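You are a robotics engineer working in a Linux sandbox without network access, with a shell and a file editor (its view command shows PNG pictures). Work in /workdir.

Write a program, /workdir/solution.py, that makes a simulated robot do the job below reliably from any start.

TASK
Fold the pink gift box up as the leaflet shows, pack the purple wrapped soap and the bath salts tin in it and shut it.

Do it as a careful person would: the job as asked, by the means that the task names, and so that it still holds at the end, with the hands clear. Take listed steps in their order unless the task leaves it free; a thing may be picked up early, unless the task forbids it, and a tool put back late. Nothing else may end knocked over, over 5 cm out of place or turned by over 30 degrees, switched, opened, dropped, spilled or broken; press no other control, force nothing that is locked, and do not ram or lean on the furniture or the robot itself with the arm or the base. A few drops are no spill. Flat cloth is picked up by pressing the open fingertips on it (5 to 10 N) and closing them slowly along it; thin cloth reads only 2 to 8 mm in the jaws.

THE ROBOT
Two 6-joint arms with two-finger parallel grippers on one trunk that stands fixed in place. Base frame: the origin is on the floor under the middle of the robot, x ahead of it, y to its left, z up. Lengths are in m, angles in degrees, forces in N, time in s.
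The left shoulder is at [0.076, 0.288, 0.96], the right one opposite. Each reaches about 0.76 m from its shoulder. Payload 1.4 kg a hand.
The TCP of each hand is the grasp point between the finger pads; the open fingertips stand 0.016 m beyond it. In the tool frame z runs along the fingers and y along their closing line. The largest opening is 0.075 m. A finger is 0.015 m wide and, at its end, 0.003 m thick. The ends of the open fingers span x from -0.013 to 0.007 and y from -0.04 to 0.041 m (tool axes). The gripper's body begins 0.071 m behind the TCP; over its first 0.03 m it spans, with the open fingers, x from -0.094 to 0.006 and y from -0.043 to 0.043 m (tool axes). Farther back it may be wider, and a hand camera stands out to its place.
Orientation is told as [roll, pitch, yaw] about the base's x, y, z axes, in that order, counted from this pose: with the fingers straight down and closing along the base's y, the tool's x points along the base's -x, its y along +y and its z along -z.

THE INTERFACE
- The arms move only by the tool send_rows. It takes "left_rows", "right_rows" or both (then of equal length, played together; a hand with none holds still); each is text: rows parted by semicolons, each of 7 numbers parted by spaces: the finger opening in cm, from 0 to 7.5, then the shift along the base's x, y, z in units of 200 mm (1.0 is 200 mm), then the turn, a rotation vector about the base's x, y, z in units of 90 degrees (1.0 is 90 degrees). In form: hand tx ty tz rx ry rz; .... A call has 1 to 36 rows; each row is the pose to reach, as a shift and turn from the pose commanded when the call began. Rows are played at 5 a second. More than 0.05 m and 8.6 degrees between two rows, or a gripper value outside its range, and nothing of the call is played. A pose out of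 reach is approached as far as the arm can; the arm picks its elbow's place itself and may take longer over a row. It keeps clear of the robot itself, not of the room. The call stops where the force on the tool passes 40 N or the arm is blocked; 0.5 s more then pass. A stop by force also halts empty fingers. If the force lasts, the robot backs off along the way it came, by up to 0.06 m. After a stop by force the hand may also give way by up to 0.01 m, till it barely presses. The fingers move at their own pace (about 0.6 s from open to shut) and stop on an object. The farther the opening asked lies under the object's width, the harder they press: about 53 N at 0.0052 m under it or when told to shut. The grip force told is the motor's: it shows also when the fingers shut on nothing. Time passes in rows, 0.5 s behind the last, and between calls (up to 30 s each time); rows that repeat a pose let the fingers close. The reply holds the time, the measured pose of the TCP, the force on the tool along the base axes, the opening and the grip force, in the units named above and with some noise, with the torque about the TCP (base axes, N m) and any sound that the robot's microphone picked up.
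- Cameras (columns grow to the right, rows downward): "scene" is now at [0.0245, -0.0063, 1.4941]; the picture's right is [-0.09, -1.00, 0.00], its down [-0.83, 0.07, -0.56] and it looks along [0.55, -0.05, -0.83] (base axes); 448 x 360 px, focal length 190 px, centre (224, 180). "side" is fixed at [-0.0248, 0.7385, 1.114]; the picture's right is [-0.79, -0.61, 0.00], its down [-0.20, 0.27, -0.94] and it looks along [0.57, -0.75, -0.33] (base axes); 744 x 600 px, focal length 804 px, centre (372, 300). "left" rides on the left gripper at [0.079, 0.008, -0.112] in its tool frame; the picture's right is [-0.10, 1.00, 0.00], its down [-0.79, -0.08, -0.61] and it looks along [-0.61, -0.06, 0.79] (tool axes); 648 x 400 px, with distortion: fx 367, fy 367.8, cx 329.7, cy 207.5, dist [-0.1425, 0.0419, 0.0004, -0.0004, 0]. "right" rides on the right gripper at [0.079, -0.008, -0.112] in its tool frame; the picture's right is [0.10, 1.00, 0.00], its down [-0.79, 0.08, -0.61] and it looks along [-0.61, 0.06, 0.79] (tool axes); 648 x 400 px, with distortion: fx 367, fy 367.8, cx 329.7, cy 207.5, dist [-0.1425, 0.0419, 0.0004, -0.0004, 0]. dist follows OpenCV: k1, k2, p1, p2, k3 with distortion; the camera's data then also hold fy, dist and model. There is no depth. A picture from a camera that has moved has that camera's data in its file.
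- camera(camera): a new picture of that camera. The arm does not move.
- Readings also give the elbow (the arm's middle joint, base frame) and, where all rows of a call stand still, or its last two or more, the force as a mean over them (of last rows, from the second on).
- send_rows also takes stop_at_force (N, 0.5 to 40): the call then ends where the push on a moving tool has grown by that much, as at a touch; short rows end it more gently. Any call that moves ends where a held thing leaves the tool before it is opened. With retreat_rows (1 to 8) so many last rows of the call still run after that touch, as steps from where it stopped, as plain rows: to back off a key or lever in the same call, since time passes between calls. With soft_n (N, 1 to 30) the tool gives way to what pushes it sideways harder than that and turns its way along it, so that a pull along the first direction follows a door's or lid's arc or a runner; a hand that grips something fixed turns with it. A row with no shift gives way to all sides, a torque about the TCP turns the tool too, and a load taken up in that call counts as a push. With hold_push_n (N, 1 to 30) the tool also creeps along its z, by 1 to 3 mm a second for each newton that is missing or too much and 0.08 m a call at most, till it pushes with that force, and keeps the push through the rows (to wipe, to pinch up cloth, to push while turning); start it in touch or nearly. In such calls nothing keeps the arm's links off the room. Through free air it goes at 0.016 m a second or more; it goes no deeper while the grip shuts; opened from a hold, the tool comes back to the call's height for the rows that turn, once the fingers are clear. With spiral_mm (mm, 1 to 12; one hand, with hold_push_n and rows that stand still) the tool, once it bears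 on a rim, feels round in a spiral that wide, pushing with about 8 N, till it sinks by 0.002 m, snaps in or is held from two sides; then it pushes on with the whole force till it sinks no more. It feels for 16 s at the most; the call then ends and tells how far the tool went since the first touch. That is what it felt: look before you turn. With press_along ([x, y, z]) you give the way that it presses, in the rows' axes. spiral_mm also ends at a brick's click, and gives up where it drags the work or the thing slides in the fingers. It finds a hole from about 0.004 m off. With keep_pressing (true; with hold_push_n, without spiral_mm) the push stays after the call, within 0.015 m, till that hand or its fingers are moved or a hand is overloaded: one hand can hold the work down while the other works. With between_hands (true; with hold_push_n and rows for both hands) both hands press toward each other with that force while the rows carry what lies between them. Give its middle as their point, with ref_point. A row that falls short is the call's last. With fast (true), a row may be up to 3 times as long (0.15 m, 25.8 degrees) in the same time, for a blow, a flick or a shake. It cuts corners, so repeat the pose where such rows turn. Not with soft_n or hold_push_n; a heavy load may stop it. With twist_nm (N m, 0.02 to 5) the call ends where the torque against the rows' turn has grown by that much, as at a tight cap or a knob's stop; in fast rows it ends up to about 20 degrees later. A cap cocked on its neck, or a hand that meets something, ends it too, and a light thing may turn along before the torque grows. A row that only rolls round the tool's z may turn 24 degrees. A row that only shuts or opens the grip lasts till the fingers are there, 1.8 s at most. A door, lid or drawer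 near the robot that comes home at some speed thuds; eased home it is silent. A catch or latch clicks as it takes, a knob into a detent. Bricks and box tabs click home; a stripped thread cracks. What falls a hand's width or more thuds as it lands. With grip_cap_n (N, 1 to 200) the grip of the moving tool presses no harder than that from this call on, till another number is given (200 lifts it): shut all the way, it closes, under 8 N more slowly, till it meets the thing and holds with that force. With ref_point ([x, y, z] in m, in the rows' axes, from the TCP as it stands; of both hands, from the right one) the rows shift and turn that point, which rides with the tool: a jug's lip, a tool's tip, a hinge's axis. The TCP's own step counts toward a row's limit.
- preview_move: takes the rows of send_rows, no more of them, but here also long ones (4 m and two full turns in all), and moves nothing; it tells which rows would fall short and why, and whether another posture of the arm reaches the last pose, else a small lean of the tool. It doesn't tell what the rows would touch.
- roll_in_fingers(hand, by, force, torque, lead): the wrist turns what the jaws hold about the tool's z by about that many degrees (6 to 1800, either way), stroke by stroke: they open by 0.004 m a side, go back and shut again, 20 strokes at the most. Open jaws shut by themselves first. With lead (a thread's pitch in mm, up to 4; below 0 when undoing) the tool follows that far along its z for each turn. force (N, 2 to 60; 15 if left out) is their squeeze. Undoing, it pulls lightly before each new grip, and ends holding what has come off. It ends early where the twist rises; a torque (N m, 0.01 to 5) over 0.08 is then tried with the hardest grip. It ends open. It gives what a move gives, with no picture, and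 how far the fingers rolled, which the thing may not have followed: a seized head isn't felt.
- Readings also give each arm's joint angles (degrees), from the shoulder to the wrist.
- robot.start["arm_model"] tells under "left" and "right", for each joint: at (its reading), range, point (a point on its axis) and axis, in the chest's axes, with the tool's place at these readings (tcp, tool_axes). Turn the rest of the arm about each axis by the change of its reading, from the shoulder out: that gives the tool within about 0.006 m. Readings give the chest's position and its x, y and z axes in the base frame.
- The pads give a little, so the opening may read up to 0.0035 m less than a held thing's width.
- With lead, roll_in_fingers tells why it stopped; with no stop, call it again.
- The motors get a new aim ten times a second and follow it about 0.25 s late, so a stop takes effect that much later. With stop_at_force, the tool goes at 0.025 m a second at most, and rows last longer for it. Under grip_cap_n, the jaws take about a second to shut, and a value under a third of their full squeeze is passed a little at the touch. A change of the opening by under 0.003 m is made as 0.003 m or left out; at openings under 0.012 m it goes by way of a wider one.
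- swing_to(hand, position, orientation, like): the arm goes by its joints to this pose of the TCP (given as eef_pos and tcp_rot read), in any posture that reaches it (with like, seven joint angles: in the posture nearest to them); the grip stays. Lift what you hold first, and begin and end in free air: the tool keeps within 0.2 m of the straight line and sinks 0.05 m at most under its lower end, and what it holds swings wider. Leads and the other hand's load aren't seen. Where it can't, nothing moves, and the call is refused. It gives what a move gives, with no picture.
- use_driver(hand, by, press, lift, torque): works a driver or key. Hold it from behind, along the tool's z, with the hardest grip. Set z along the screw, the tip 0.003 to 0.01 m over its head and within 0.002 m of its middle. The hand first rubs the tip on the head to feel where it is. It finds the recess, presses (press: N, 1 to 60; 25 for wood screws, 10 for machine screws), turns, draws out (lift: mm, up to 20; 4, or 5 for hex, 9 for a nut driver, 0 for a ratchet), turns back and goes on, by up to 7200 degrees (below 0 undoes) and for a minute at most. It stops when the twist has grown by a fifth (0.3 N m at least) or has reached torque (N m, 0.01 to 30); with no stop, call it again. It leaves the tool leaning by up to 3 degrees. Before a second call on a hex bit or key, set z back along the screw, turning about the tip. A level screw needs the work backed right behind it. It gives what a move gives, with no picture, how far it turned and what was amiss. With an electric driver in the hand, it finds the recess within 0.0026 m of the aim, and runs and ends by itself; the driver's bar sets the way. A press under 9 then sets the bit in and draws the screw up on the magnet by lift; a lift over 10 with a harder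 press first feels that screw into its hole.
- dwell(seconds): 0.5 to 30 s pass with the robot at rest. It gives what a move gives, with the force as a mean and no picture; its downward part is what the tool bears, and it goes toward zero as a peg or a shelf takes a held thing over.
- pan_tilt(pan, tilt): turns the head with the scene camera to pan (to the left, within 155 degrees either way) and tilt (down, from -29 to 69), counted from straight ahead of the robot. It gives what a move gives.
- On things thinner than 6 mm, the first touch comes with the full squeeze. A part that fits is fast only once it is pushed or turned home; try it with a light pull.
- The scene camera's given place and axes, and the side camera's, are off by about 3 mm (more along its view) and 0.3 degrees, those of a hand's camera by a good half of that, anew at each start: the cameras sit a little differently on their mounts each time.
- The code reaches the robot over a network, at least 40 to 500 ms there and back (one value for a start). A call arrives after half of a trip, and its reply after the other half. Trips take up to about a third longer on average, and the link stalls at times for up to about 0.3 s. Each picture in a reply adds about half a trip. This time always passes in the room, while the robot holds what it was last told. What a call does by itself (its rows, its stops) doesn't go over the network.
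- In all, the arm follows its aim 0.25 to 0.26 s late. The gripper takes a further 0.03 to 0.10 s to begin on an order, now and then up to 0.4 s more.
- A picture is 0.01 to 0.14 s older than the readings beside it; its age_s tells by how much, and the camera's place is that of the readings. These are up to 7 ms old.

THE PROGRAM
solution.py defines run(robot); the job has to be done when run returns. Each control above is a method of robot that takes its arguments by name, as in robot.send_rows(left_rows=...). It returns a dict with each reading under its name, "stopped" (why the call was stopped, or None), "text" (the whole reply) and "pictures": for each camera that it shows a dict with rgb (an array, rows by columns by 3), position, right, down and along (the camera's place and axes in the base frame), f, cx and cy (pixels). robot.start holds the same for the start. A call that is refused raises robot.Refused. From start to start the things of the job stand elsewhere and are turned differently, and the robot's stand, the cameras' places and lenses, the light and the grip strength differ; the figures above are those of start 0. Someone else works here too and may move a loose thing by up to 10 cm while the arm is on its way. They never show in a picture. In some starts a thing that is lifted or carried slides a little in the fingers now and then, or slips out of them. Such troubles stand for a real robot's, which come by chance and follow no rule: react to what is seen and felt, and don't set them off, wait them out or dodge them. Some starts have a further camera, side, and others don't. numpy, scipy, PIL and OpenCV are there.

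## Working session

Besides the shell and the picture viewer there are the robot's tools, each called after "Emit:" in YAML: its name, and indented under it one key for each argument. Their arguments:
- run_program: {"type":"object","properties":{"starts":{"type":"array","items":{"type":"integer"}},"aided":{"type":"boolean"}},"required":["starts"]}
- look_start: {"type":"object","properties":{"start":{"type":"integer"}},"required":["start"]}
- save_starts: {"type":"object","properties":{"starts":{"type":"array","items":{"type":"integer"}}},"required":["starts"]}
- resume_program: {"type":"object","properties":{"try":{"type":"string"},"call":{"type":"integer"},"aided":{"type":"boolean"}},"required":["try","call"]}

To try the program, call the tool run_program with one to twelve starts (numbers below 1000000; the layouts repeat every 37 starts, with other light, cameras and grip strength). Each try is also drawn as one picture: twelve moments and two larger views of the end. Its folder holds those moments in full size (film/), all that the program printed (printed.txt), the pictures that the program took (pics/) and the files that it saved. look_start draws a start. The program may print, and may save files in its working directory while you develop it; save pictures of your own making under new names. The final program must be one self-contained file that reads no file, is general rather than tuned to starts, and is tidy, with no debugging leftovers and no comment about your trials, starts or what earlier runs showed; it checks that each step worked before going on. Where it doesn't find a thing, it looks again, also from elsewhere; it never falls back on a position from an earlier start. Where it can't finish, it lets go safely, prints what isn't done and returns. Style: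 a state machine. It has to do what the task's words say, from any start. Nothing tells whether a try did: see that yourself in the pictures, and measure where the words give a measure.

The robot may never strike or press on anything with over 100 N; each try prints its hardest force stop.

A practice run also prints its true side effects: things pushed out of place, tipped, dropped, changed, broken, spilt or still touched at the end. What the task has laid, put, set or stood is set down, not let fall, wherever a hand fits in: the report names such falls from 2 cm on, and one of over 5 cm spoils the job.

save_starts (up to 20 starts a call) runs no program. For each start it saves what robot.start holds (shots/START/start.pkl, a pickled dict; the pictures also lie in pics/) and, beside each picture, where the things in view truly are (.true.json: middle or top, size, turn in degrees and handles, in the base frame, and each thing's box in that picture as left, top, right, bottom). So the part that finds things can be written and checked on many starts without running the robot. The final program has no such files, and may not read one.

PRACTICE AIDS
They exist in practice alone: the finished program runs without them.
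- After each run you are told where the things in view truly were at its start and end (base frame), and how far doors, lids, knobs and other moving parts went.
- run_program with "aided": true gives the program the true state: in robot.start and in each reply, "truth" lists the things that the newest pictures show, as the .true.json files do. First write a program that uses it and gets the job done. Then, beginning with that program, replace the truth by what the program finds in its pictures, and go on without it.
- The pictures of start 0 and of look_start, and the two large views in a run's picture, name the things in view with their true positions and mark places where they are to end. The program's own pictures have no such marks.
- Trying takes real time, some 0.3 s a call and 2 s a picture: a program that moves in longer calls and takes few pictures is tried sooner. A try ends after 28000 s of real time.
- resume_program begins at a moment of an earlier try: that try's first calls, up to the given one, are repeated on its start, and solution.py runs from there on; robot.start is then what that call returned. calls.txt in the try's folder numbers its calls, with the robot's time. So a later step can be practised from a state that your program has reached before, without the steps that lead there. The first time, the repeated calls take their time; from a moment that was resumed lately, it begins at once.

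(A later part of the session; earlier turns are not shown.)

```bash
cd /workdir; cat src/10_geometry.py src/20_card.py src/40_motion.py
```

```text
"""Folds the pink gift box as its leaflet shows, packs the soap and the tin in it and shuts it.

The box is tracked as a tree of hinged panels that is fitted to the hand cameras' pictures. The same
pictures calibrate the arms. A state machine works on the first goal of the leaflet that the tracked
box does not meet, and looks again after every step.

Base-frame lengths are in m. Places on the card are in mm, and hinge angles are in degrees.
"""
import collections
import contextlib
import copy
import functools
import itertools
import re
from types import SimpleNamespace

import cv2
import numpy as np
from scipy.optimize import least_squares
from scipy.sparse import coo_matrix
from scipy.sparse.csgraph import dijkstra
from scipy.spatial import cKDTree
from scipy.spatial.transform import Rotation

HANDS = ('left', 'right')
OTHER = {'left': 'right', 'right': 'left'}
EX, EY, EZ = np.eye(3)
NONE = np.zeros(3)
DOWN = np.diag([-1.0, 1.0, -1.0])
TABLE = 0.72
MM = 0.001


class Setback(Exception):
    """A step cannot go on as planned."""


# ---------------------------------------------------------------- geometry

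def unit(v):
    return np.asarray(v, float) / np.linalg.norm(v)


def turn(vector):
    return cv2.Rodrigues(np.asarray(vector, float))[0]


def rotvec(R):
    return Rotation.from_matrix(R).as_rotvec()


def frame(R=np.eye(3), p=NONE):
    T = np.eye(4)
    T[:3, :3], T[:3, 3] = R, p
    return T


def shift(p):
    return frame(p=p)


def inv(T):
    return frame(T[:3, :3].T, -T[:3, :3].T @ T[:3, 3])


def apply(T, points):
    """Points carried by one pose, or by each of many."""
    points = np.asarray(points, float)
    if T.ndim == 2:
        return points @ T[:3, :3].T + T[:3, 3]
    return points @ np.swapaxes(T[:, :3, :3], 1, 2) + T[:, None, :3, 3]


def about(point, vector):
    R = turn(vector)
    return frame(R, point - R @ point)


def gap(A, B):
    """Shift and turn that take the pose B to A."""
    return np.r_[A[:3, 3] - B[:3, 3], rotvec(A[:3, :3] @ B[:3, :3].T)]


def square(axes):
    u, _, vt = np.linalg.svd(np.array(axes, float).T)
    return u @ vt


def from_rpy(angles):
    return Rotation.from_euler('xyz', angles, degrees=True).as_matrix() @ DOWN


def to_rpy(R):
    return Rotation.from_matrix(R @ DOWN).as_euler('xyz', degrees=True)


def lying(x, y, yaw, z=TABLE + 1.5 * MM):
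    return frame(turn(EZ * np.radians(yaw)), (x, y, z))


def heading(T):
    return np.degrees(np.arctan2(T[1, 0], T[0, 0]))


def wrapped(degrees):
    return (degrees + 180) % 360 - 180


def way(degrees):
    """A direction in a plane, as a complex number."""
    return np.exp(1j * np.radians(degrees))


def choices(**values):
    return [SimpleNamespace(**dict(zip(values, v))) for v in itertools.product(*values.values())]


class Block:
    """A cuboid obstacle."""

    def __init__(self, pose, low, high):
        low, high = np.array(low, float), np.array(high, float)
        self.pose, self.half = pose @ shift((low + high) / 2), (high - low) / 2
        self.into = inv(self.pose)

    def distance(self, points):
        d = np.abs(apply(self.into, points)) - self.half
        return np.linalg.norm(np.maximum(d, 0), axis=-1) + np.minimum(d.max(-1), 0)

    def corners(self):
        return apply(self.pose, np.array(list(itertools.product((-1, 1), repeat=3))) * self.half)


# ---------------------------------------------------------------- the card

def mirrored(points):
    return [(-x, y) for x, y in reversed(points)]


def both_halves(points):
    return points + mirrored(points)


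def layout():
    """Per panel: parent, a point of its crease, the way out from there and its outline, in the flat blank.

    The origin is the middle of the base; the lid lies toward +y. The base and the back wall both turn
    on their common crease, which always rests on the table.
    """
    panels = {
        'base': (None, (0, 71.5), (0, -1), both_halves([(81.5, -71.5), (81.5, 71.5)])),
        'front wall': ('base', (0, -71.5), (0, -1), both_halves([(81.5, -122.6), (81.5, -71.5)])),
        'wall top': ('front wall', (0, -122.6), (0, -1), both_halves([(78, -129.3), (78.5, -122.6)])),
        'inner wall': ('wall top', (0, -129.3), (0, -1), both_halves([(76, -178.5), (78, -129.3)])),
        'back wall': (None, (0, 71.5), (0, 1), both_halves([(81, 71.5), (81, 122.7)])),
        'lid': ('back wall', (0, 122.7), (0, 1), both_halves([(77.1, 122.7), (77.1, 255.6)])),
        'flap': ('lid', (0, 255.6), (0, 1), both_halves([(72, 255.6), (61, 298)]))}
    for name, sign in (('right', 1), ('left', -1)):
        own, side = list if sign > 0 else mirrored, name + ' side'
        panels[side] = ('base', (81.5 * sign, 0), (sign, 0),
                        own([(81.5, -68.2), (132.7, -68.2), (132.7, 68.2), (81.5, 68.2)]))
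        panels[name + ' front ear'] = (side, (107.8 * sign, -68.2), (0, -1), own(
            [(84.3, -68.2), (84.3, -126.5), (121, -126.5), (131.3, -106.5), (131.3, -68.2)]))
        panels[name + ' back ear'] = (side, (107.8 * sign, 68.2), (0, 1), own(
            [(131.3, 68.2), (131.3, 106), (121, 126.5), (84.3, 126.5), (84.3, 68.2)]))
        panels[name + ' wing'] = ('lid', (77.1 * sign, 205), (sign, 0), own(
            [(77.1, 128.5), (86, 131), (100, 144), (120.5, 176), (120.5, 233), (77.1, 248)]))
    return panels


LAYOUT = layout()
PANELS = list(LAYOUT)
SIDES = ('left side', 'right side')
FRONT_EARS = ('left front ear', 'right front ear')
BACK_EARS = ('left back ear', 'right back ear')
FRONT = ('front wall', 'wall top', 'inner wall')
WINGS = ('left wing', 'right wing')
HALF_CARD = 1.5


def parent(name):
    return LAYOUT[name][0]


def family(name):
    """A panel and all that hang on it."""
    return {name}.union(*(family(k) for k in PANELS if parent(k) == name))


def crease(name):
    """Frame of a crease in the flat blank: x outward, y along the crease, z up."""
    _, point, out, _ = LAYOUT[name]
    out = np.r_[out, 0.0]
    return frame(np.array([out, np.cross(EZ, out), EZ]).T, np.r_[point, 0] * MM)


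def bend(degrees):
    return frame(turn(-EY * np.radians(degrees)))


CREASES = {name: crease(name) for name in PANELS}
CARRIES = np.array([[k in family(j) for j in PANELS] for k in PANELS])


def card_shape():
    """Points along the panels' rims, and the planes that bound each panel as a solid."""
    rim = SimpleNamespace(point=[], out=[], panel=[], length=[])
    planes, is_cut = np.zeros((len(PANELS), 8, 4)), np.zeros((len(PANELS), 8), bool)
    for k, name in enumerate(PANELS):
        corners = np.c_[LAYOUT[name][3], np.zeros(len(LAYOUT[name][3]))] * MM
        creases = [inv(CREASES[j]) for j in PANELS if j == name or parent(j) == name]
        planes[k], planes[k, 1] = (0, 0, 1, HALF_CARD * MM), (0, 0, -1, HALF_CARD * MM)
        for i, (a, b) in enumerate(zip(corners, np.roll(corners, -1, 0))):
            length, out = np.linalg.norm(b - a), np.cross(unit(b - a), EZ)
            planes[k, 2 + i] = np.r_[out, out @ a]
            is_cut[k, 2 + i] = all(np.abs(apply(C, [a, b])[:, 0]).max() > 0.1 * MM for C in creases)
            count = max(1, round(length / 0.007))
            for t in (np.arange(count) + 0.5) / count:
                for values, value in zip(vars(rim).values(), (a + (b - a) * t, out, k, length / count)):
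                    values.append(value)
    return SimpleNamespace(**{k: np.array(v) for k, v in vars(rim).items()}), planes, is_cut


RIM, PLANES, IS_CUT = card_shape()


class Box:
    """Where the card lies on the table, and the angles of its hinges."""

    def __init__(self, place, angle=None):
        self.place, self.angle = place, angle or dict.fromkeys(PANELS, 0.0)

    def at(self, place):
        return Box(place, self.angle)

    def bent(self, angles):
        return Box(self.place, {**self.angle, **angles})

    def frames(self):
        """Per panel, the pose that takes the flat blank's points to where they are."""
        frames = {None: self.place}
        for name, C in CREASES.items():
            frames[name] = frames[parent(name)] @ C @ bend(self.angle[name]) @ inv(C)
        return frames

    def stack(self):
        return np.array([self.frames[name] for name in PANELS])

    def rim(self):
        T = self.stack[RIM.panel]
        return np.einsum('nij,nj->ni', T[:, :3, :3], RIM.point) + T[:, :3, 3]

    def hinge(self, name):
        return self.frames[parent(name)] @ CREASES[name]

    def point(self, x, y, z, name=None):
        return apply(self.frames[name], np.array([x, y, z]) * MM)

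    def behind(self, name, x, y, off=0):
        """Middle of the shut fingertips when they stand off mm from a panel's outer face."""
        return self.point(x, y, -4.5 - off, name)

    def block(self, name):
        outline = np.array(LAYOUT[name][3])
        return Block(self.frames[name], np.r_[outline.min(0), -HALF_CARD] * MM, np.r_[outline.max(0), HALF_CARD] * MM)

    def cast(self, eye, rays):
        """Per ray: the inverse of its length to the card (0 for a miss), and whether it meets a pink face."""
        normals = np.einsum('kij,kpj->kpi', self.stack[:, :3, :3], PLANES[..., :3])
        height = PLANES[..., 3] + np.einsum('kpi,ki->kp', normals, self.stack[:, :3, 3] - eye)
        slopes = (normals / (height + 1e-9)[..., None]).astype(np.float32)
        rays = np.ascontiguousarray(rays.T, np.float32)
        near, pink = np.zeros(rays.shape[1], np.float32), np.zeros(rays.shape[1], bool)
        for slope, facing, cut in zip(slopes, height < 0, IS_CUT):
            s = slope @ rays
            enter = s[facing].min(0, initial=1e3)
            hit = (enter > s[~facing].max(0, initial=0)) & (enter > near)
            near[hit] = enter[hit]
            pink[hit] = s[facing & cut][:, hit].min(0, initial=2e3) > enter[hit]
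        return near, pink


# ---------------------------------------------------------------- moving the arms

HOME = {hand: frame(DOWN, (0.30, y, 0.95)) for hand, y in zip(HANDS, (0.42, -0.42))}

# A point of a move: the tool's pose, the opening (m) and the force (N) to push with. None keeps what was.
Key = collections.namedtuple('Key', 'pose opening push', defaults=(None, None, None))


def camera_pose(picture):
    return frame(square([picture['right'], picture['down'], picture['along']]), picture['position'])


def backed(pose, distance):
    return pose @ shift(-EZ * distance)


def raised(pose, height):
    return shift(EZ * height) @ pose


def tip_gap(A, B):
    return gap(A @ shift(TIP), B @ shift(TIP))


def steps_in(change, step, turn_step):
    return max(np.linalg.norm(change[:3]) / step, np.degrees(np.linalg.norm(change[3:])) / turn_step)


def between(a, b, t):
    """The key that lies at t on the fingertips' straight way from a to b."""
    d = tip_gap(b.pose, a.pose) * t
    return Key(shift(d[:3]) @ about(apply(a.pose, TIP), d[3:]) @ a.pose, b.opening, a.push + (b.push - a.push) * t)


class Arm:
    """One arm: its calibration, and what it has been told."""

    def __init__(self, rig, hand):
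        start = rig.reading
        self.rig, self.hand = rig, hand
        self.nominal = self.chain = Chain(start['arm_model'][hand], np.array(start['chest position']))
        self.calibrated = None
        self.mount = self.lens = inv(self.read()) @ camera_pose(start['pictures'][hand])
        self.sight = View(start['pictures'][hand], self.mount)
        self.hide(self.sight, 0.04, np.eye(4))
        # In the tool frame: the point that pushes, and the corners of what the hand carries.
        self.contact, self.load = TIP, None
        self.stop()

    def stop(self):
        """Takes the place where the arm is for the one that it was sent to."""
        self.commanded, self.goal, self.opening = self.read(), self.joints(), min(self.width(), 0.075)
        self.push, self.lag, self.adrift = NONE, np.zeros(6), True

    def read(self):
        return frame(from_rpy(self.rig.reading[self.hand + '_tcp_rot']), self.rig.reading[self.hand + '_eef_pos'])

    def width(self):
        return max(self.rig.reading[self.hand + '_grip_width'], 0)

    def grip(self):
        return self.rig.reading[self.hand + '_grip_force']

    def joints(self):
        return self.nominal.solve([self.read()])[0][0]

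    def pose(self):
        return self.chain.poses(self.joints())[0]

    def aim(self):
        return self.chain.poses(self.goal)[0]

    def miss(self):
        """From where the point of contact is to where it should be."""
        return apply(self.aim(), self.contact) - apply(self.pose(), self.contact)

    def go(self, *keys, **options):
        self.rig.move({self: keys}, **options)

    def swing(self, pose):
        """Goes to a pose in free air, after which the robot's command is known exactly."""
        joints = self.chain.solve([pose])[0][0]
        target = self.nominal.poses(joints)[0]
        self.rig.call('swing_to', hand=self.hand, position=target[:3, 3].tolist(),
                      orientation=to_rpy(target[:3, :3]).tolist(), like=np.insert(np.degrees(joints), 2, 0).tolist())
        self.commanded, self.goal, self.lag, self.adrift = target, joints, np.zeros(6), False

    def settle(self, tries=2, within=0.0008):
        """Leans each joint against its friction till the tool is at its aim."""
        for _ in range(tries):
            if np.linalg.norm(self.miss()) < within:
                break
            joints = self.joints()
            error, lead = self.goal - joints, self.nominal.solve([self.commanded])[0][0] - joints
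            size = np.where(error * lead > 0, np.clip(np.abs(lead), 0.6 * LAG, 2 * LAG), 0.8 * LAG)
            self.lag = np.where(np.abs(error) > np.radians(0.04), np.sign(error) * size, 0.5 * lead)
            self.go(Key())

    def lead(self, joints, key):
        """By how much the joints must be sent on to push as a key says, or as hard as the robot lets them."""
        (lead,), (far,) = self.chain.yields(joints, key.push, self.contact)
        return lead * min(1, MOST_LEAD / far)

    def commands(self, keys):
        """What to tell the robot so that the tool passes these keys and pushes as they say."""
        path, short = self.chain.solve([key.pose for key in keys])
        beyond = np.abs(np.clip(path, self.chain.low, self.chain.high) - path)
        if short.max() > 0.015 or beyond.max() > 0.2 or np.abs(np.diff(np.r_[[self.goal], path], axis=0)).max() > 0.7:
            raise Setback(f'the {self.hand} arm cannot follow')
        leads = []
        for joints, key in zip(path, keys):
            change = joints - self.goal
            self.lag = np.where(np.abs(change) > 1e-4, np.clip(self.lag + 3 * change, -LAG, LAG), self.lag)
            self.goal, self.opening, self.push = joints, key.opening, key.push
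            leads.append(self.lag + (self.lead(joints, key) if key.push.any() else 0))
        poses = self.nominal.poses(np.clip(path + leads, self.chain.low + 0.03, self.chain.high - 0.03))
        return [Key(pose, key.opening, NONE) for pose, key in zip(poses, keys)]

    def hide(self, view, opening, tool):
        for part in hand_parts(round(opening, 3))[:3]:
            view.hide(apply(tool, part))

    def hide_whole(self, view):
        joints = self.joints()
        for part in hand_parts(round(self.width(), 3)):
            view.hide(apply(self.pose(), part), 8)
        places = [apply(T[0], p) for T, p in zip(self.chain.links(joints), self.chain.point)]
        ball = np.r_[np.eye(3), -np.eye(3)] * 0.05
        for a, b in zip(places[1:], places[2:]):
            view.hide(np.r_[a + ball, b + ball], 2)

    def picture(self):
        picture = self.rig.call('camera', camera=self.hand)['pictures'][self.hand]
        joints = self.nominal.solve([camera_pose(picture) @ inv(self.mount)])[0][0]
        tool = self.chain.poses(joints)[0]
        view = View(picture, tool @ self.lens)
        view.joints = joints
        self.hide(view, self.width(), tool)
        self.rig.arms[OTHER[self.hand]].hide_whole(view)
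        return view


class Rig:
    """The robot, with its newest readings and what it has heard."""

    def __init__(self, robot):
        self.robot, self.reading, self.heard = robot, robot.start, ''
        self.arms = {hand: Arm(self, hand) for hand in HANDS}

    def call(self, name, **arguments):
        try:
            reply = getattr(self.robot, name)(**arguments)
        except self.robot.Refused as refusal:
            raise Setback(f'{name} was refused: {refusal}') from None
        if 'left_eef_pos' in reply:
            self.reading = reply
        self.heard += ' '.join(re.findall('heard:.*', reply['text']))
        return reply

    def wait(self, seconds):
        self.call('dwell', seconds=seconds)

    def picture(self):
        picture = self.call('camera', camera='scene')['pictures']['scene']
        view = View(picture, camera_pose(picture))
        for arm in self.arms.values():
            arm.hide_whole(view)
        return view

    def move(self, keys, step=0.03, turn_step=6.0, hold=0, carrying=False, **options):
        """Takes one or both arms through their keys, in rows of at most step (m) and turn_step (degrees)."""
        now = {arm: Key(arm.aim(), arm.opening, arm.push) for arm in keys}
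        paths = {arm: [] for arm in keys}
        for stage in zip(*keys.values()):
            stage = [key if isinstance(key, Key) else Key(key) for key in stage]
            then = {arm: Key(*(old if new is None else new for old, new in zip(now[arm], key)))
                    for arm, key in zip(keys, stage)}
            count = int(max(max(steps_in(tip_gap(then[arm].pose, now[arm].pose), step, turn_step),
                                np.linalg.norm(then[arm].push - now[arm].push) / 3) for arm in keys)) + 1
            for arm in keys:
                paths[arm] += [between(now[arm], then[arm], (i + 1) / count) for i in range(count)]
            now = then
        try:
            self.play({arm: arm.commands(path + path[-1:] * hold) for arm, path in paths.items()}, carrying, options)
        except Setback:
            for arm in keys:
                arm.stop()
            raise

    def play(self, commands, carrying, options):
        queue = collections.deque(zip(*commands.values()))
        while queue:
            rows, last = [], [Key(arm.commanded, None, NONE) for arm in commands]
            while queue and len(rows) < 36:
                if max(steps_in(gap(b.pose, a.pose), 0.049, 8.5) for a, b in zip(last, queue[0])) > (3 if options.get('fast') else 1):
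                    queue.appendleft([between(a, b, 0.5) for a, b in zip(last, queue[0])])
                else:
                    last = queue.popleft()
                    rows.append(last)
            text = {}
            for arm, column in zip(commands, zip(*rows)):
                numbers = [(key.opening * 100, *gap(key.pose, arm.commanded) / np.repeat([0.2, np.pi / 2], 3)) for key in column]
                text[arm.hand + '_rows'] = '; '.join(' '.join(f'{x:.5f}' for x in row) for row in numbers)
            reply = self.call('send_rows', **text, **options)
            stopped = reply['stopped']
            for arm, key in zip(commands, last):
                arm.commanded = arm.read() if stopped else key.pose
                arm.adrift |= bool(stopped) or 'out of reach' in reply['text']
            if stopped and (carrying or 'left the tool' not in stopped):
                raise Setback(stopped.split(';')[0])
            if stopped:
                queue.extendleft(rows[max(int(re.search(r'row (\d+)', stopped)[1]) - 1, 0):][::-1])
```

```bash
cd /workdir; cat src/50_planner.py src/60_bench.py
```

```text
# ---------------------------------------------------------------- planning
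# "Room" is a clearance on a common scale: 1 where it is ample, 0 where none is left.

def shortfall(room):
    """What it costs to have only this much room."""
    return np.where(room > 0, np.maximum(1 - room, 0) ** 2 + 0.03 * np.maximum(2.5 - room, 0), np.inf)


def card_room(box, poses, opening, touch=(), skip=()):
    """Per pose, the room between the hand and the card. The fingertips may meet the panels in touch."""
    def need(z, touched):
        return np.where(touched, np.interp(z, (-0.06, -0.015, 0), (0.005, -0.002, -0.008)), np.interp(z, (-0.06, 0), (0.007, 0.002)))

    keep, touched = (np.isin(RIM.panel, [PANELS.index(name) for name in names]) for names in (set(PANELS) - set(skip), touch))
    local = (box.rim[keep] - poses[:, None, :3, 3]) @ poses[:, :3, :3]
    spare = (hand_distance(local, opening) - HALF_CARD * MM - need(local[..., 2], touched[keep])).min(1)
    hand = np.vstack(hand_parts(round(opening, 3)))
    points = apply(poses, hand)
    for name in {'base', 'back wall', 'lid', 'front wall', *SIDES} - set(skip):
        spare = np.minimum(spare, (box.block(name).distance(points) - need(hand[:, 2], name in touch)).min(1))
    return spare / 0.006


class Ways:
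    """The ways in which a hand might do its part, cheapest first.

    trace gives an option's tool poses, one for each of boxes. It also sets the option's cost, and may set its support
    (one or two points that must have the table under them), its void (two that must not) and the hand that it is for.
    press is a force (N) that the hand should be able to exert.
    """

    def __init__(self, options, trace, boxes, opening, touch=(), skip=(), ignore=(), press=NONE):
        poses, room = np.array([trace(option) for option in options]), np.full(len(options), 9.0)
        for k, box in enumerate(boxes):
            left = room > 0
            if box and left.any():
                room[left] = np.minimum(room[left], card_room(box, poses[left, k], opening, touch, skip))
        cost = shortfall(room) + np.array([option.cost for option in options])
        order = np.argsort(cost)[:np.isfinite(cost).sum()]
        self.options, self.poses, self.cost = [options[i] for i in order], poses[order], cost[order]
        self.opening, self.ignore, self.press = opening, ignore, press
        self.hands = np.array([getattr(option, 'hand', '') for option in self.options])
        self.support, self.void = (np.reshape([np.broadcast_to(getattr(option, name, anywhere), (2, 3)) for option in self.options], (-1, 2, 3))
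                                   for name, anywhere in (('support', 2 * EX), ('void', -2 * EX)))


class Shape:
    """An arm in one posture, as an obstacle to the other."""

    def __init__(self, arm, joints, opening):
        (points,), radii = arm.chain.body(joints, round(opening, 3))
        self.hand, self.centres, self.radii = cKDTree(points[radii == 0]), points[radii > 0], radii[radii > 0]

    def room(self, arm, joints, opening):
        points, radii = arm.chain.body(joints, round(opening, 3))
        to_arm = (np.linalg.norm(points[:, :, None] - self.centres, axis=-1) - self.radii).min(-1)
        return ((np.minimum(self.hand.query(points, distance_upper_bound=0.15)[0], to_arm) - radii).min(1) - 0.014) / 0.02


class Planner:
    """Knows the furniture. Picks the ways to work, the places for the box and the paths through free air."""
    CORE = patch((-0.04, 0.04), (-0.03, 0.085))

    def __init__(self, rig, table, leaflet, tray):
        self.arms, self.random = rig.arms, np.random.default_rng(0)
        self.edge, self.table = table, Block(table, (0, -2, -0.06), (2, 2, 0))
        slope = leaflet @ frame(turn(EY * np.arctan2(LEAFLET.back, LEAFLET.height)))
        self.things = {'leaflet': Block(slope, (0, -LEAFLET.width / 2, -0.1),
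                                        (0.2, LEAFLET.width / 2, np.hypot(LEAFLET.back, LEAFLET.height))),
                       'tray': Block(tray, (*-TRAY / 2, 0), (*TRAY / 2, 0.026))}

    def inland(self, points):
        return apply(inv(self.edge), points)[..., 0]

    def clearance(self, arm, joints, opening, touching=True, ignore=()):
        """Per posture, the room between an arm and the robot and the furniture. Touching fingers may meet the table."""
        points, radii = arm.chain.body(joints, round(opening, 3))
        fingers = np.r_[np.vstack(hand_parts(round(opening, 3)))[:, 2] > -0.045, np.zeros((radii > 0).sum(), bool)]
        from_column = np.linalg.norm(points[:, :-6, :2] - arm.chain.point[0, :2], axis=-1) - radii[:-6]
        rooms = [(from_column - 0.1) / 0.03, (self.table.distance(points) - radii - 0.003 + fingers * touching) / 0.012]
        rooms += [(block.distance(points) - radii - 0.005) / 0.02
                  for block in (TRUNK, SHELF, *(self.things[name] for name in self.things if name not in ignore))]
        return np.min([room.min(1) for room in rooms], 0)

    def picks(self, ways, arm, moved):
        """The best of the ways for one arm, were the box moved by this much."""
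        footing = np.minimum(self.inland(apply(moved, ways.support)) - 0.008, -0.004 - self.inland(apply(moved, ways.void))).min(1) / 0.008
        left = np.flatnonzero((footing > 0) & (ways.hands != OTHER[arm.hand]))
        if not len(left):
            return []
        poses = moved @ ways.poses[left]
        joints, ease = (v.reshape(*poses.shape[:2], -1) for v in arm.chain.ease(poses.reshape(-1, 4, 4)))
        room = np.where(np.abs(np.diff(joints, axis=1)).max((1, 2), initial=0) < 1.8, ease.min((1, 2)), -1)
        cost = ways.cost[left] + shortfall(footing[left] + 0.2)
        order = np.argsort(cost + shortfall(room))[:min((room > 0).sum(), 24)]
        if not len(order):
            return []
        clear = self.clearance(arm, joints[order].reshape(-1, 6), ways.opening, True, ways.ignore).reshape(len(order), -1)
        cost = cost[order] + shortfall(np.minimum(room[order], clear.min(1)))
        if ways.press.any():
            far = arm.chain.yields(joints[order].reshape(-1, 6), moved[:3, :3] @ ways.press, TIP)[1].reshape(len(order), -1)
            cost += 0.6 * np.maximum(far[:, 1:].mean(1) / MOST_LEAD - 0.7, 0)
        return [SimpleNamespace(**{**vars(ways.options[left[i]]), 'cost': c}, arm=arm, poses=poses[i], joints=joints[i])
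                for c, i in sorted(zip(cost, order)) if np.isfinite(c)]

    def best(self, roles, moved=np.eye(4), bound=np.inf):
        """Cost and picks for a worker alone, or for a worker and a holder that keep clear of each other."""
        best = bound, None
        for hand, arm in self.arms.items():
            workers = self.picks(roles[0], arm, moved)
            if not workers or workers[0].cost >= best[0]:
                continue
            if len(roles) == 1:
                best = workers[0].cost, workers[:1]
                continue
            for holder in self.picks(roles[1], self.arms[OTHER[hand]], moved):
                rivals = [worker for worker in workers[:10] if worker.cost + holder.cost < best[0]]
                if rivals:
                    room = Shape(holder.arm, holder.joints[-1], roles[1].opening).room(
                        arm, np.concatenate([worker.joints for worker in rivals]), roles[0].opening)
                    cost = shortfall(room.reshape(len(rivals), -1).min(1)) + [holder.cost + worker.cost for worker in rivals]
                    if cost.min() < best[0]:
                        best = cost.min(), [rivals[cost.argmin()], holder]
        return best if best[1] else (np.inf, None)

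    def stations(self, box):
        """A grid of moves of the box, the cell that leaves it be, and how much room it has in each cell."""
        x, y, yaw = *box.place[:2, 3], heading(box.place)
        dx, dy = np.arange(-15, 16) * 0.02, np.arange(-14, 15) * 0.04
        dx = dx[(dx == 0) | (np.abs(self.inland(box.place[:3, 3]) + dx - 0.15) < 0.14)]
        dy = dy[(dy == 0) | (np.abs(y + dy - 0.08) < 0.28)]
        moves = np.array([[[lying(x + a, y + b, yaw + c) @ inv(box.place) for c in range(0, 360, 15)] for b in dy] for a in dx])
        here, flat = (np.abs(dx).argmin(), np.abs(dy).argmin(), 0), moves.reshape(-1, 4, 4)
        points = apply(flat, box.rim[::2])
        room = np.min([block.distance(points).min(1) for block in (TRUNK, SHELF, *self.things.values())], 0) / 0.02 - 0.3
        room = np.minimum(room, self.inland(apply(flat @ box.place, self.CORE)).min(1) / 0.01).reshape(moves.shape[:3])
        return moves, here, np.where(room >= min(room[here], 0), np.maximum(room, 0.05), -1)

    def carries(self, grips, moves, here, fit):
        """Per cell, the cost of getting the box there; and a function that gives the first leg of that way."""
        cells, links, turning = np.arange(fit.size).reshape(fit.shape), [], any(o.side for o in grips.options)
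        free, holds = np.flatnonzero(fit > 0), list(itertools.product(self.arms.values(), range(len(grips.options))))
        steps = [d for d in itertools.product((-1, 0, 1), repeat=3) if d > (0, 0, 0) and (turning or not d[2])]
        nearby = [np.roll(np.pad(cells, [(1, 1), (1, 1), (0, 0)], constant_values=-1), d, (0, 1, 2))[1:-1, 1:-1].ravel() for d in steps]
        for n, (arm, i) in enumerate(holds, 1):
            joints, room, moved = np.zeros((fit.size + 1, 6)), np.full(fit.size + 1, -1.0), moves.reshape(-1, 4, 4)[free]
            joints[free], room[free] = arm.chain.ease(moved @ grips.poses[i, -1])
            room[free] = np.where(self.inland(apply(moved, grips.support[i])).min(1) > 0.01, room[free], -1)
            near = np.flatnonzero(room > 0.3)
            if len(near):
                room[near] = np.minimum(room[near], self.clearance(arm, joints[near], grips.opening))
            near = np.flatnonzero(room > 0.3)
            links.append((near, near + n * fit.size, 0.06 + (grips.cost[i] + shortfall(room[near])) / 6))
            for d, others in zip(steps, nearby):
                a = near[(room[others[near]] > 0.3) & (np.abs(joints[near] - joints[others[near]]).max(1) < 0.6)]
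                tight = shortfall(np.minimum(fit.flat[a], fit.flat[others[a]]))
                links.append((a + n * fit.size, others[a] + n * fit.size, 0.006 * np.linalg.norm(d) + 0.1 * tight))
        size = fit.size * (len(holds) + 1)
        starts, ends, lengths = map(np.concatenate, zip(*links or [(free[:0],) * 3]))
        cost, before = dijkstra(coo_matrix((lengths, (starts, ends)), (size, size)), False, cells[here], True)

        def first_leg(cell):
            nodes = [cell]
            while before[nodes[0]] >= 0:
                nodes.insert(0, before[nodes[0]])
            leg = list(itertools.takewhile(lambda node: node >= fit.size, nodes[1:]))
            arm, i = holds[leg[0] // fit.size - 1]
            return SimpleNamespace(**vars(grips.options[i]), arm=arm, moves=[moves.reshape(-1, 4, 4)[node % fit.size] for node in leg])

        return cost[:fit.size], first_leg

    def station(self, box, plans, grips, bound):
        """The first leg toward a place where the plans, with the way there, cost less than bound; or None."""
        moves, here, fit = self.stations(box)
        way_there, first_leg = self.carries(grips, moves, here, fit)
        way_there = np.where(way_there > 0, way_there + 0.3 * shortfall(fit.ravel()), np.inf)
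        floor, best = [sum(ways.cost.min(initial=9) for ways in roles) + 0.05 for roles in plans], None
        for cell in np.argsort(way_there):
            total = way_there[cell] + sum(floor)
            if total + 0.15 >= bound:
                break
            for roles, least in zip(plans, floor):
                if total < bound:
                    total += self.best(roles, moves.reshape(-1, 4, 4)[cell], bound - total + least)[0] - least
            if total < bound:
                bound, best = total, cell
        return None if best is None else first_leg(best)

    def free_room(self, arm, joints, opening, box):
        """Per posture, the room of an arm that should touch nothing."""
        poses, other = arm.chain.poses(joints), self.arms[OTHER[arm.hand]]
        solved, room = arm.chain.ease(poses)
        room = np.where(np.abs(solved - joints).max(1) < 0.01, room + 0.5, -1)
        if arm.load is not None:
            load = apply(poses, (arm.load[:, None] + arm.load).reshape(-1, 3) / 2)
            room = np.minimum(room, np.min([box.block(name).distance(load).min(1) for name in PANELS], 0) / 0.008)
        return np.min([room, self.clearance(arm, joints, opening, False), card_room(box, poses, opening) / 2.5,
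                       Shape(other, other.goal, other.opening).room(arm, joints, opening)], 0)

    def path(self, arm, pose, opening, box):
        """Postures along a way through free air to a pose."""
        start, (end, home) = arm.goal, arm.chain.solve([pose, HOME[arm.hand]])[0]

        def routes():
            yield ()
            for a, b in ((0.035, 0), (0.04, 0.04), (0.08, 0.08), (0.02, 0.1), (0.1, 0.02), (0.14, 0.14)):
                yield arm.chain.solve([raised(arm.aim(), a), raised(pose, b)])[0]
            for _ in range(120):
                via = start + np.sort(self.random.random(2))[:, None] * (end - start)
                via[:, :5] += (home - via)[:, :5] * self.random.uniform(0, 0.8)
                yield via + self.random.normal((0, -0.15, -0.1, 0, 0, 0), 0.15, (2, 6))

        need, best = min(1, self.free_room(arm, np.array([start, end]), opening, box).min() - 0.05), (-np.inf, None)
        for via in routes():
            path = np.concatenate([np.linspace(a, b, int(np.abs(b - a) @ [10, 10, 10, 5, 5, 4]) + 3)[1:]
                                   for a, b in zip([start, *via], [*via, end])])
            best = max(best, (self.free_room(arm, path, opening, box).min(), path), key=lambda pair: pair[0])
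            if best[0] >= need:
                break
        if best[0] < min(need - 0.4, 0):
            raise Setback(f'no clear way for the {arm.hand} arm')
        return best[1]
# ---------------------------------------------------------------- keeping track of the box

WOBBLE = 0.002, 0.5
RANGES = {name: (-6, 120) for name in PANELS}


def convincing(fit):
    return fit.count > 50 and fit.share > 0.6 and not fit.missed


class Bench:
    """The workplace: the arms, the furniture, the box as it was last seen, and the looking that keeps them known."""

    def __init__(self, rig):
        self.rig, self.arms, self.planner = rig, rig.arms, None
        self.box, self.gifts = Box(np.eye(4)), gifts()
        # Hinges that rest on the table or are locked, and the ranges of those that were moved since the last look.
        self.fixed, self.unsure, self.guesses = dict(self.box.angle), {}, []
        self.clicks, self.packed, self.hunted = 0, [], None
        self.random = np.random.default_rng(0)

    def survey(self, pan):
        """Finds the furniture and the box with the head's camera."""
        self.rig.call('pan_tilt', pan=pan, tilt=57)
        view = self.rig.picture()
        table, sure = find_table([view])
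        leaflet, sure_too = find_leaflet([view], table)
        view.hide(leaflet_corners(leaflet), 1)
        tray, _ = find_tray([view], table @ shift((0.18, -0.1, 0)), (0.18, 0.45))
        fit = max((find_box(view, box, table) for box in [self.box, *self.guesses]), key=lambda fit: fit.score)
        if min(sure, sure_too) < 0.4 or fit.count < 40 or fit.share < 0.4:
            raise Setback('the table, the leaflet or the box is not to be seen')
        self.planner, self.box = Planner(self.rig, table, leaflet, tray), self.box.at(fit.box.place)

    def travel(self, arm, pose, opening=None):
        """Takes an arm through free air to a pose."""
        arm.chain, arm.contact = arm.calibrated or arm.chain, TIP
        opening = arm.opening if opening is None else opening
        path = self.planner.path(arm, pose, max(opening, arm.width()), self.box)
        keys = [Key(pose, opening, NONE) for pose in arm.chain.poses(path)]
        if arm.load is not None:
            return arm.go(*keys, step=0.02, carrying=True)
        arm.go(*keys, step=0.04, turn_step=7.5, grip_cap_n=200)
        if arm.adrift and self.planner.free_room(arm, arm.goal[None], opening, self.box)[0] > 0.8:
            arm.swing(pose)

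    def park(self, *arms):
        for arm in arms:
            if steps_in(gap(arm.aim(), HOME[arm.hand]), 0.03, 10) > 1:
                self.travel(arm, HOME[arm.hand])

    def release(self):
        """Sets down what a hand carries, eases off, opens the fingers and backs both hands away from the card."""
        for arm in self.arms.values():
            with contextlib.suppress(Setback):
                if arm.load is not None and arm.width() > 0.03:
                    arm.go(raised(arm.aim(), TABLE + 0.006 - apply(arm.aim(), arm.load)[:, 2].min()), step=0.005, stop_at_force=8)
            arm.load = None
            if self.planner and self.planner.free_room(arm, arm.goal[None], arm.opening, self.box)[0] < 1:
                with contextlib.suppress(Setback):
                    arm.go(Key(arm.pose(), min(arm.width() + 0.015, 0.075), NONE), hold=2, grip_cap_n=200)
                with contextlib.suppress(Setback):
                    arm.go(raised(backed(arm.aim(), 0.04), 0.02), raised(backed(arm.aim(), 0.04), 0.05), step=0.012)

    def clear_hands(self):
        for arm in self.arms.values():
            with contextlib.suppress(Setback):
                self.park(arm)

    def locked(self):
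        """Whether the front wall's tabs have clicked and it stands as it should. From then on it holds the sides too."""
        angle = self.box.angle
        if self.clicks and angle['front wall'] > 83 and abs(angle['wall top'] + angle['inner wall'] - 179) < 15:
            self.fixed.update(zip(FRONT, (89.5, 85, 94)), **dict.fromkeys(FRONT_EARS, 90), **dict.fromkeys(SIDES, 89))
            self.box = self.box.bent(self.fixed)
            return True
        self.clicks = 0
        return False

    def holds(self, gift):
        x, y, _ = np.abs(apply(inv(self.box.place), gift.place[:3, 3]))
        return x < 0.06 and y < 0.045

    def find(self, gift):
        """Looks for a gift where it was, then on the tray, in the box and round these."""
        things, self.hunted = self.planner.things, None
        spots = [place[:3, 3] for place in (gift.place, things['tray'].pose, self.box.place) if place is not None]
        spots += [spots[-2] + d for d in ring(0.12, 5)] + [spots[-1] + d for d in ring(0.17, 5)]
        things.pop(gift.name, None)
        gift.place, views = None, []
        while spots:
            spot = np.r_[spots.pop(0)[:2], TABLE + 0.023]
            plans = [view for arm in self.arms.values() if arm.calibrated for view in self.viewpoints(arm, spot, 0.2, 0.3, 20)]
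            if not plans:
                continue
            views.append(self.take(max(plans, key=lambda view: 3 * self.shows(view, spot) - 0.12 * view.distance)))
            found = gift.find(views[-1:], spot, 0.2)
            if found is not None and self.shows(views[-1], found[:3, 3]) < 0.8 and gift.place is None:
                spots.insert(0, found[:3, 3])
                gift.place = found
            elif found is not None:
                gift.place = found
                self.packed = [other for other in self.gifts if (self.holds(gift) if other is gift else other in self.packed)]
                if gift not in self.packed:
                    things[gift.name] = gift.block()
                return
        raise Setback(f'the {gift.name} is not to be seen')

    def shows(self, view, spot):
        """How well a view shows the surroundings of a spot: from 0 to 1."""
        pixels, depth = view.project(spot + ring(0.045, 12))
        unhidden = self.box.cast(view.pose[:3, 3], view.rays(pixels))[0] * depth < 1
        return np.mean(view.read(view.clear, pixels) * unhidden) * min(1, 0.3 + unit(view.pose[:3, 3] - spot)[2])

    def other(self, arm):
        return self.arms[OTHER[arm.hand]]

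    def hinges(self, free=3.0):
        """How far each hinge may be from the angle that it is believed to have."""
        return {name: 8.0 if name in self.unsure else 0.7 if name in self.fixed else free for name in PANELS}

    def expect(self, angles, *guesses, low=-30, high=30):
        """Notes the angles that hinges should have after a step, and others that they may have if it failed."""
        for name, angle in angles.items():
            self.fixed.pop(name, None)
            self.unsure[name] = max(min(angle + low, self.box.angle[name] - 6), -6), angle + high
        self.box, self.guesses = self.box.bent(angles), [self.box.bent(guess) for guess in guesses]

    def approach(self, arm, pose, opening):
        """Brings a hand near the card, makes sure that the card is still there, and corrects the arm by what it sees."""
        self.travel(arm, pose, opening)
        self.glance(arm)

    def glance(self, arm):
        view = arm.picture()
        fit = refine([view], self.box, 0.0015, self.hinges(1.5), WOBBLE)
        if fit.expected > 40 and fit.share < 0.45:
            raise Setback('the box is not as it was')
        arm.chain = arm.chain.adjusted(0, fit.views[0].pose @ inv(view.pose))
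        self.box = fit.box.bent(self.fixed)

    def viewpoints(self, arm, target, near=0.17, far=0.32, count=40):
        """Postures in free air from which the arm's camera sees a point, and the views from them."""
        draw, n = self.random.uniform, 30 * count
        lean = np.radians(draw(0, 45, n)) * way(draw(0, 360, n))
        R = (Rotation.from_rotvec(np.c_[lean.real, lean.imag, np.zeros(n)]) * Rotation.from_rotvec(draw(0, 2 * np.pi, (n, 1)) * EZ)).as_matrix() @ DOWN
        spot = apply(arm.lens, np.c_[draw(-0.35, 0.35, n), draw(-0.35, -0.05, n), np.ones(n)] * draw(near, far, (n, 1)))
        poses = np.tile(np.eye(4), (n, 1, 1))
        poses[:, :3, :3], poses[:, :3, 3] = R, target - np.einsum('nij,nj->ni', R, spot)
        joints, ease = arm.chain.ease(poses)
        joints = joints[(ease > 0.5) & (poses[:, 2, 3] > TABLE + 0.09)][:3 * count]
        if len(joints):
            joints = joints[self.planner.free_room(arm, joints, 0.075, self.box) > 1.2][:count]
        return [self.view_from(arm, posture) for posture in joints]

    @staticmethod
    def view_from(arm, joints):
        view = copy.copy(arm.sight)
        view.arm, view.joints, view.pose = arm, joints, arm.chain.poses(joints)[0] @ arm.lens
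        view.distance = np.abs(joints - arm.goal) @ [1, 1, 1, 0.5, 0.5, 0.3]
        return view

    def take(self, plan):
        """Takes the picture that a planned view stands for."""
        if plan.distance > 0.01:
            self.travel(plan.arm, plan.arm.chain.poses(plan.joints)[0], 0.0)
        return plan.arm.picture()

    def calibrate(self, arm):
        """Fits the offsets of an arm's joints, its place and its camera's mount to pictures of the box."""
        self.park(self.other(arm))
        seen, tried, values = [], [], np.zeros(18)
        for _ in range(14):
            target = self.box.rim[self.random.integers(len(RIM.point))] * 0.4 + self.box.rim.mean(0) * 0.6
            plans = self.viewpoints(arm, target, *((0.17, 0.32) if seen else (0.27, 0.38)))
            if not plans:
                continue
            plan = max(plans, key=lambda view: min(len(view.edges(self.box, 3).depth), 45 if seen else 999) / 30 - 0.15 * view.distance
                       + min((np.linalg.norm((view.joints - joints) * [2, 2, 2, 1, 1, 0.5]) for joints in tried), default=0))
            tried.append(plan.joints)
            fit = self.register(self.take(plan), 0.03 if len(seen) > 1 else 0.07)
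            if fit.count > 50 and fit.share > 0.65:
                seen.append(fit)
                values, misfits = fit_arm(arm, seen, values, self.box.place[:3, 3])
                if np.sum(misfits < 3) >= 8:
                    arm.calibrated = arm.chain
                    return
        arm.chain, arm.lens = arm.nominal, arm.mount
        raise Setback(f'the {arm.hand} arm could not be calibrated')

    def register(self, view, reach):
        """Fits the pose of a view that may be far off to the box."""
        found = copy.copy(view)
        found.pose = self.box.place @ inv(relocate([view], self.box, reach, 12).place) @ view.pose
        fits = [refine([start], self.box, 1e-5, self.hinges(1.0), (0.02, 4), (30, 20, 12, 8, 5, 3)) for start in (view, found)]
        return max(fits, key=lambda fit: fit.score)

    def look(self):
        """Takes pictures, each from where it tells the most, till the box is known again."""
        arms, views, known = [arm for arm in self.arms.values() if arm.calibrated], [], 0
        for arm in arms:
            arm.chain = arm.calibrated
        wanted = np.r_[np.repeat([0.001, 0.001, 0.007], 1), np.radians([1.5 if name in self.unsure else 4 for name in PANELS])]
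        prior = np.diag(spreads(0.02, self.hinges(), WOBBLE)[:OWN] ** -2.0)
        for attempt in range(6):
            moved = np.isin(RIM.panel, [PANELS.index(name) for name in self.unsure or PANELS])
            plans = [self.view_from(arm, arm.goal) for arm in arms if not views]
            plans += [view for arm in arms for view in self.viewpoints(arm, self.box.rim[moved].mean(0) * 0.6 + self.box.rim.mean(0) * 0.4, count=20)]
            if not plans:
                continue
            gains = [foreseen(view, self.box, WOBBLE) for view in plans]
            doubts = [np.sqrt(np.diag(np.linalg.inv(prior + known + gain))) for gain, _ in gains]
            worth = [np.log(min(count, 130) + 1) - np.log(np.maximum(doubt / wanted, 1)).sum() - 0.12 * view.distance - 0.3 * (view.distance > 0.01)
                     for view, doubt, (_, count) in zip(plans, doubts, gains)]
            views = views[-3:] + [self.take(plans[np.argmax(worth)])]
            known = known * 0.7 + gains[np.argmax(worth)][0]
            fit = self.explain(views)
            if fit.count > 50 and fit.share > 0.6:
                self.box = fit.box.bent({name: angle for name, angle in self.fixed.items() if abs(fit.box.angle[name] - angle) < 12})
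                if (convincing(fit) or attempt > 2) and (max((fit.doubt[name] for name in self.unsure), default=0) < 2.5 or attempt > 1):
                    self.fixed = {name: angle for name, angle in self.fixed.items() if self.box.angle[name] == angle}
                    self.unsure, self.guesses = {}, []
                    return
        raise Setback('the box is lost')

    def explain(self, views):
        """The state of the box that agrees best with the views."""
        def polished(box, slide=0.005):
            return refine(views, box, slide, self.hinges(), WOBBLE)

        def scanned(fit, ranges):
            box = fit.box
            for name in PANELS:
                if name in ranges:
                    box = scan(fit.views, box, name, *ranges[name])
            return max(fit, polished(box), key=lambda fit: fit.score)

        best, moving = None, set().union(*map(family, self.unsure)) if len(self.unsure) < 3 else ()
        for reach, swing in ((0, 0), (0.03, 12), (0.13, 45)):
            for box in [self.box, *(guess.at(self.box.place) for guess in self.guesses)]:
                fit = scanned(polished(relocate(views, box, reach, swing, skip=moving) if reach else box), self.unsure)
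                best = fit if best is None or fit.score > best.score else best
            if best.missed and best.share > 0.5:
                best = scanned(best, {name: RANGES[name] for name in best.missed if name not in ('base', 'wall top')})
            if convincing(best):
                break
        return best


def fit_arm(arm, fits, values, centre):
    """Sets the arm's calibration by the fitted poses of its views; gives the values and each view's misfit."""
    def use(x):
        arm.chain = arm.nominal.adjusted(x[:6], shift(x[12:15]) @ about(centre, x[15:]))
        arm.lens = frame(turn(x[9:12]), x[6:9]) @ arm.mount

    def misfits(x):
        use(x)
        return np.einsum('nij,nj->ni', weights, [gap(fit.views[0].pose, pose) for fit, pose in zip(fits, arm.chain.poses(joints) @ arm.lens)])

    joints, prior = np.array([fit.views[0].joints for fit in fits]), np.repeat([0.05, 0.05, 0.002, 0.005, 0.012, 0.015], 3)
    unmodelled = np.diag(np.repeat([0.0008, 0.003], 3) ** 2)
    weights = np.array([np.linalg.inv(np.linalg.cholesky(fit.covariance[OWN:, OWN:] + unmodelled)) for fit in fits])
    values = least_squares(lambda x: np.r_[misfits(x).ravel(), x / prior], values, loss='soft_l1', f_scale=2, x_scale=prior).x
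    return values, np.sqrt(np.mean(misfits(values) ** 2, 1))
```

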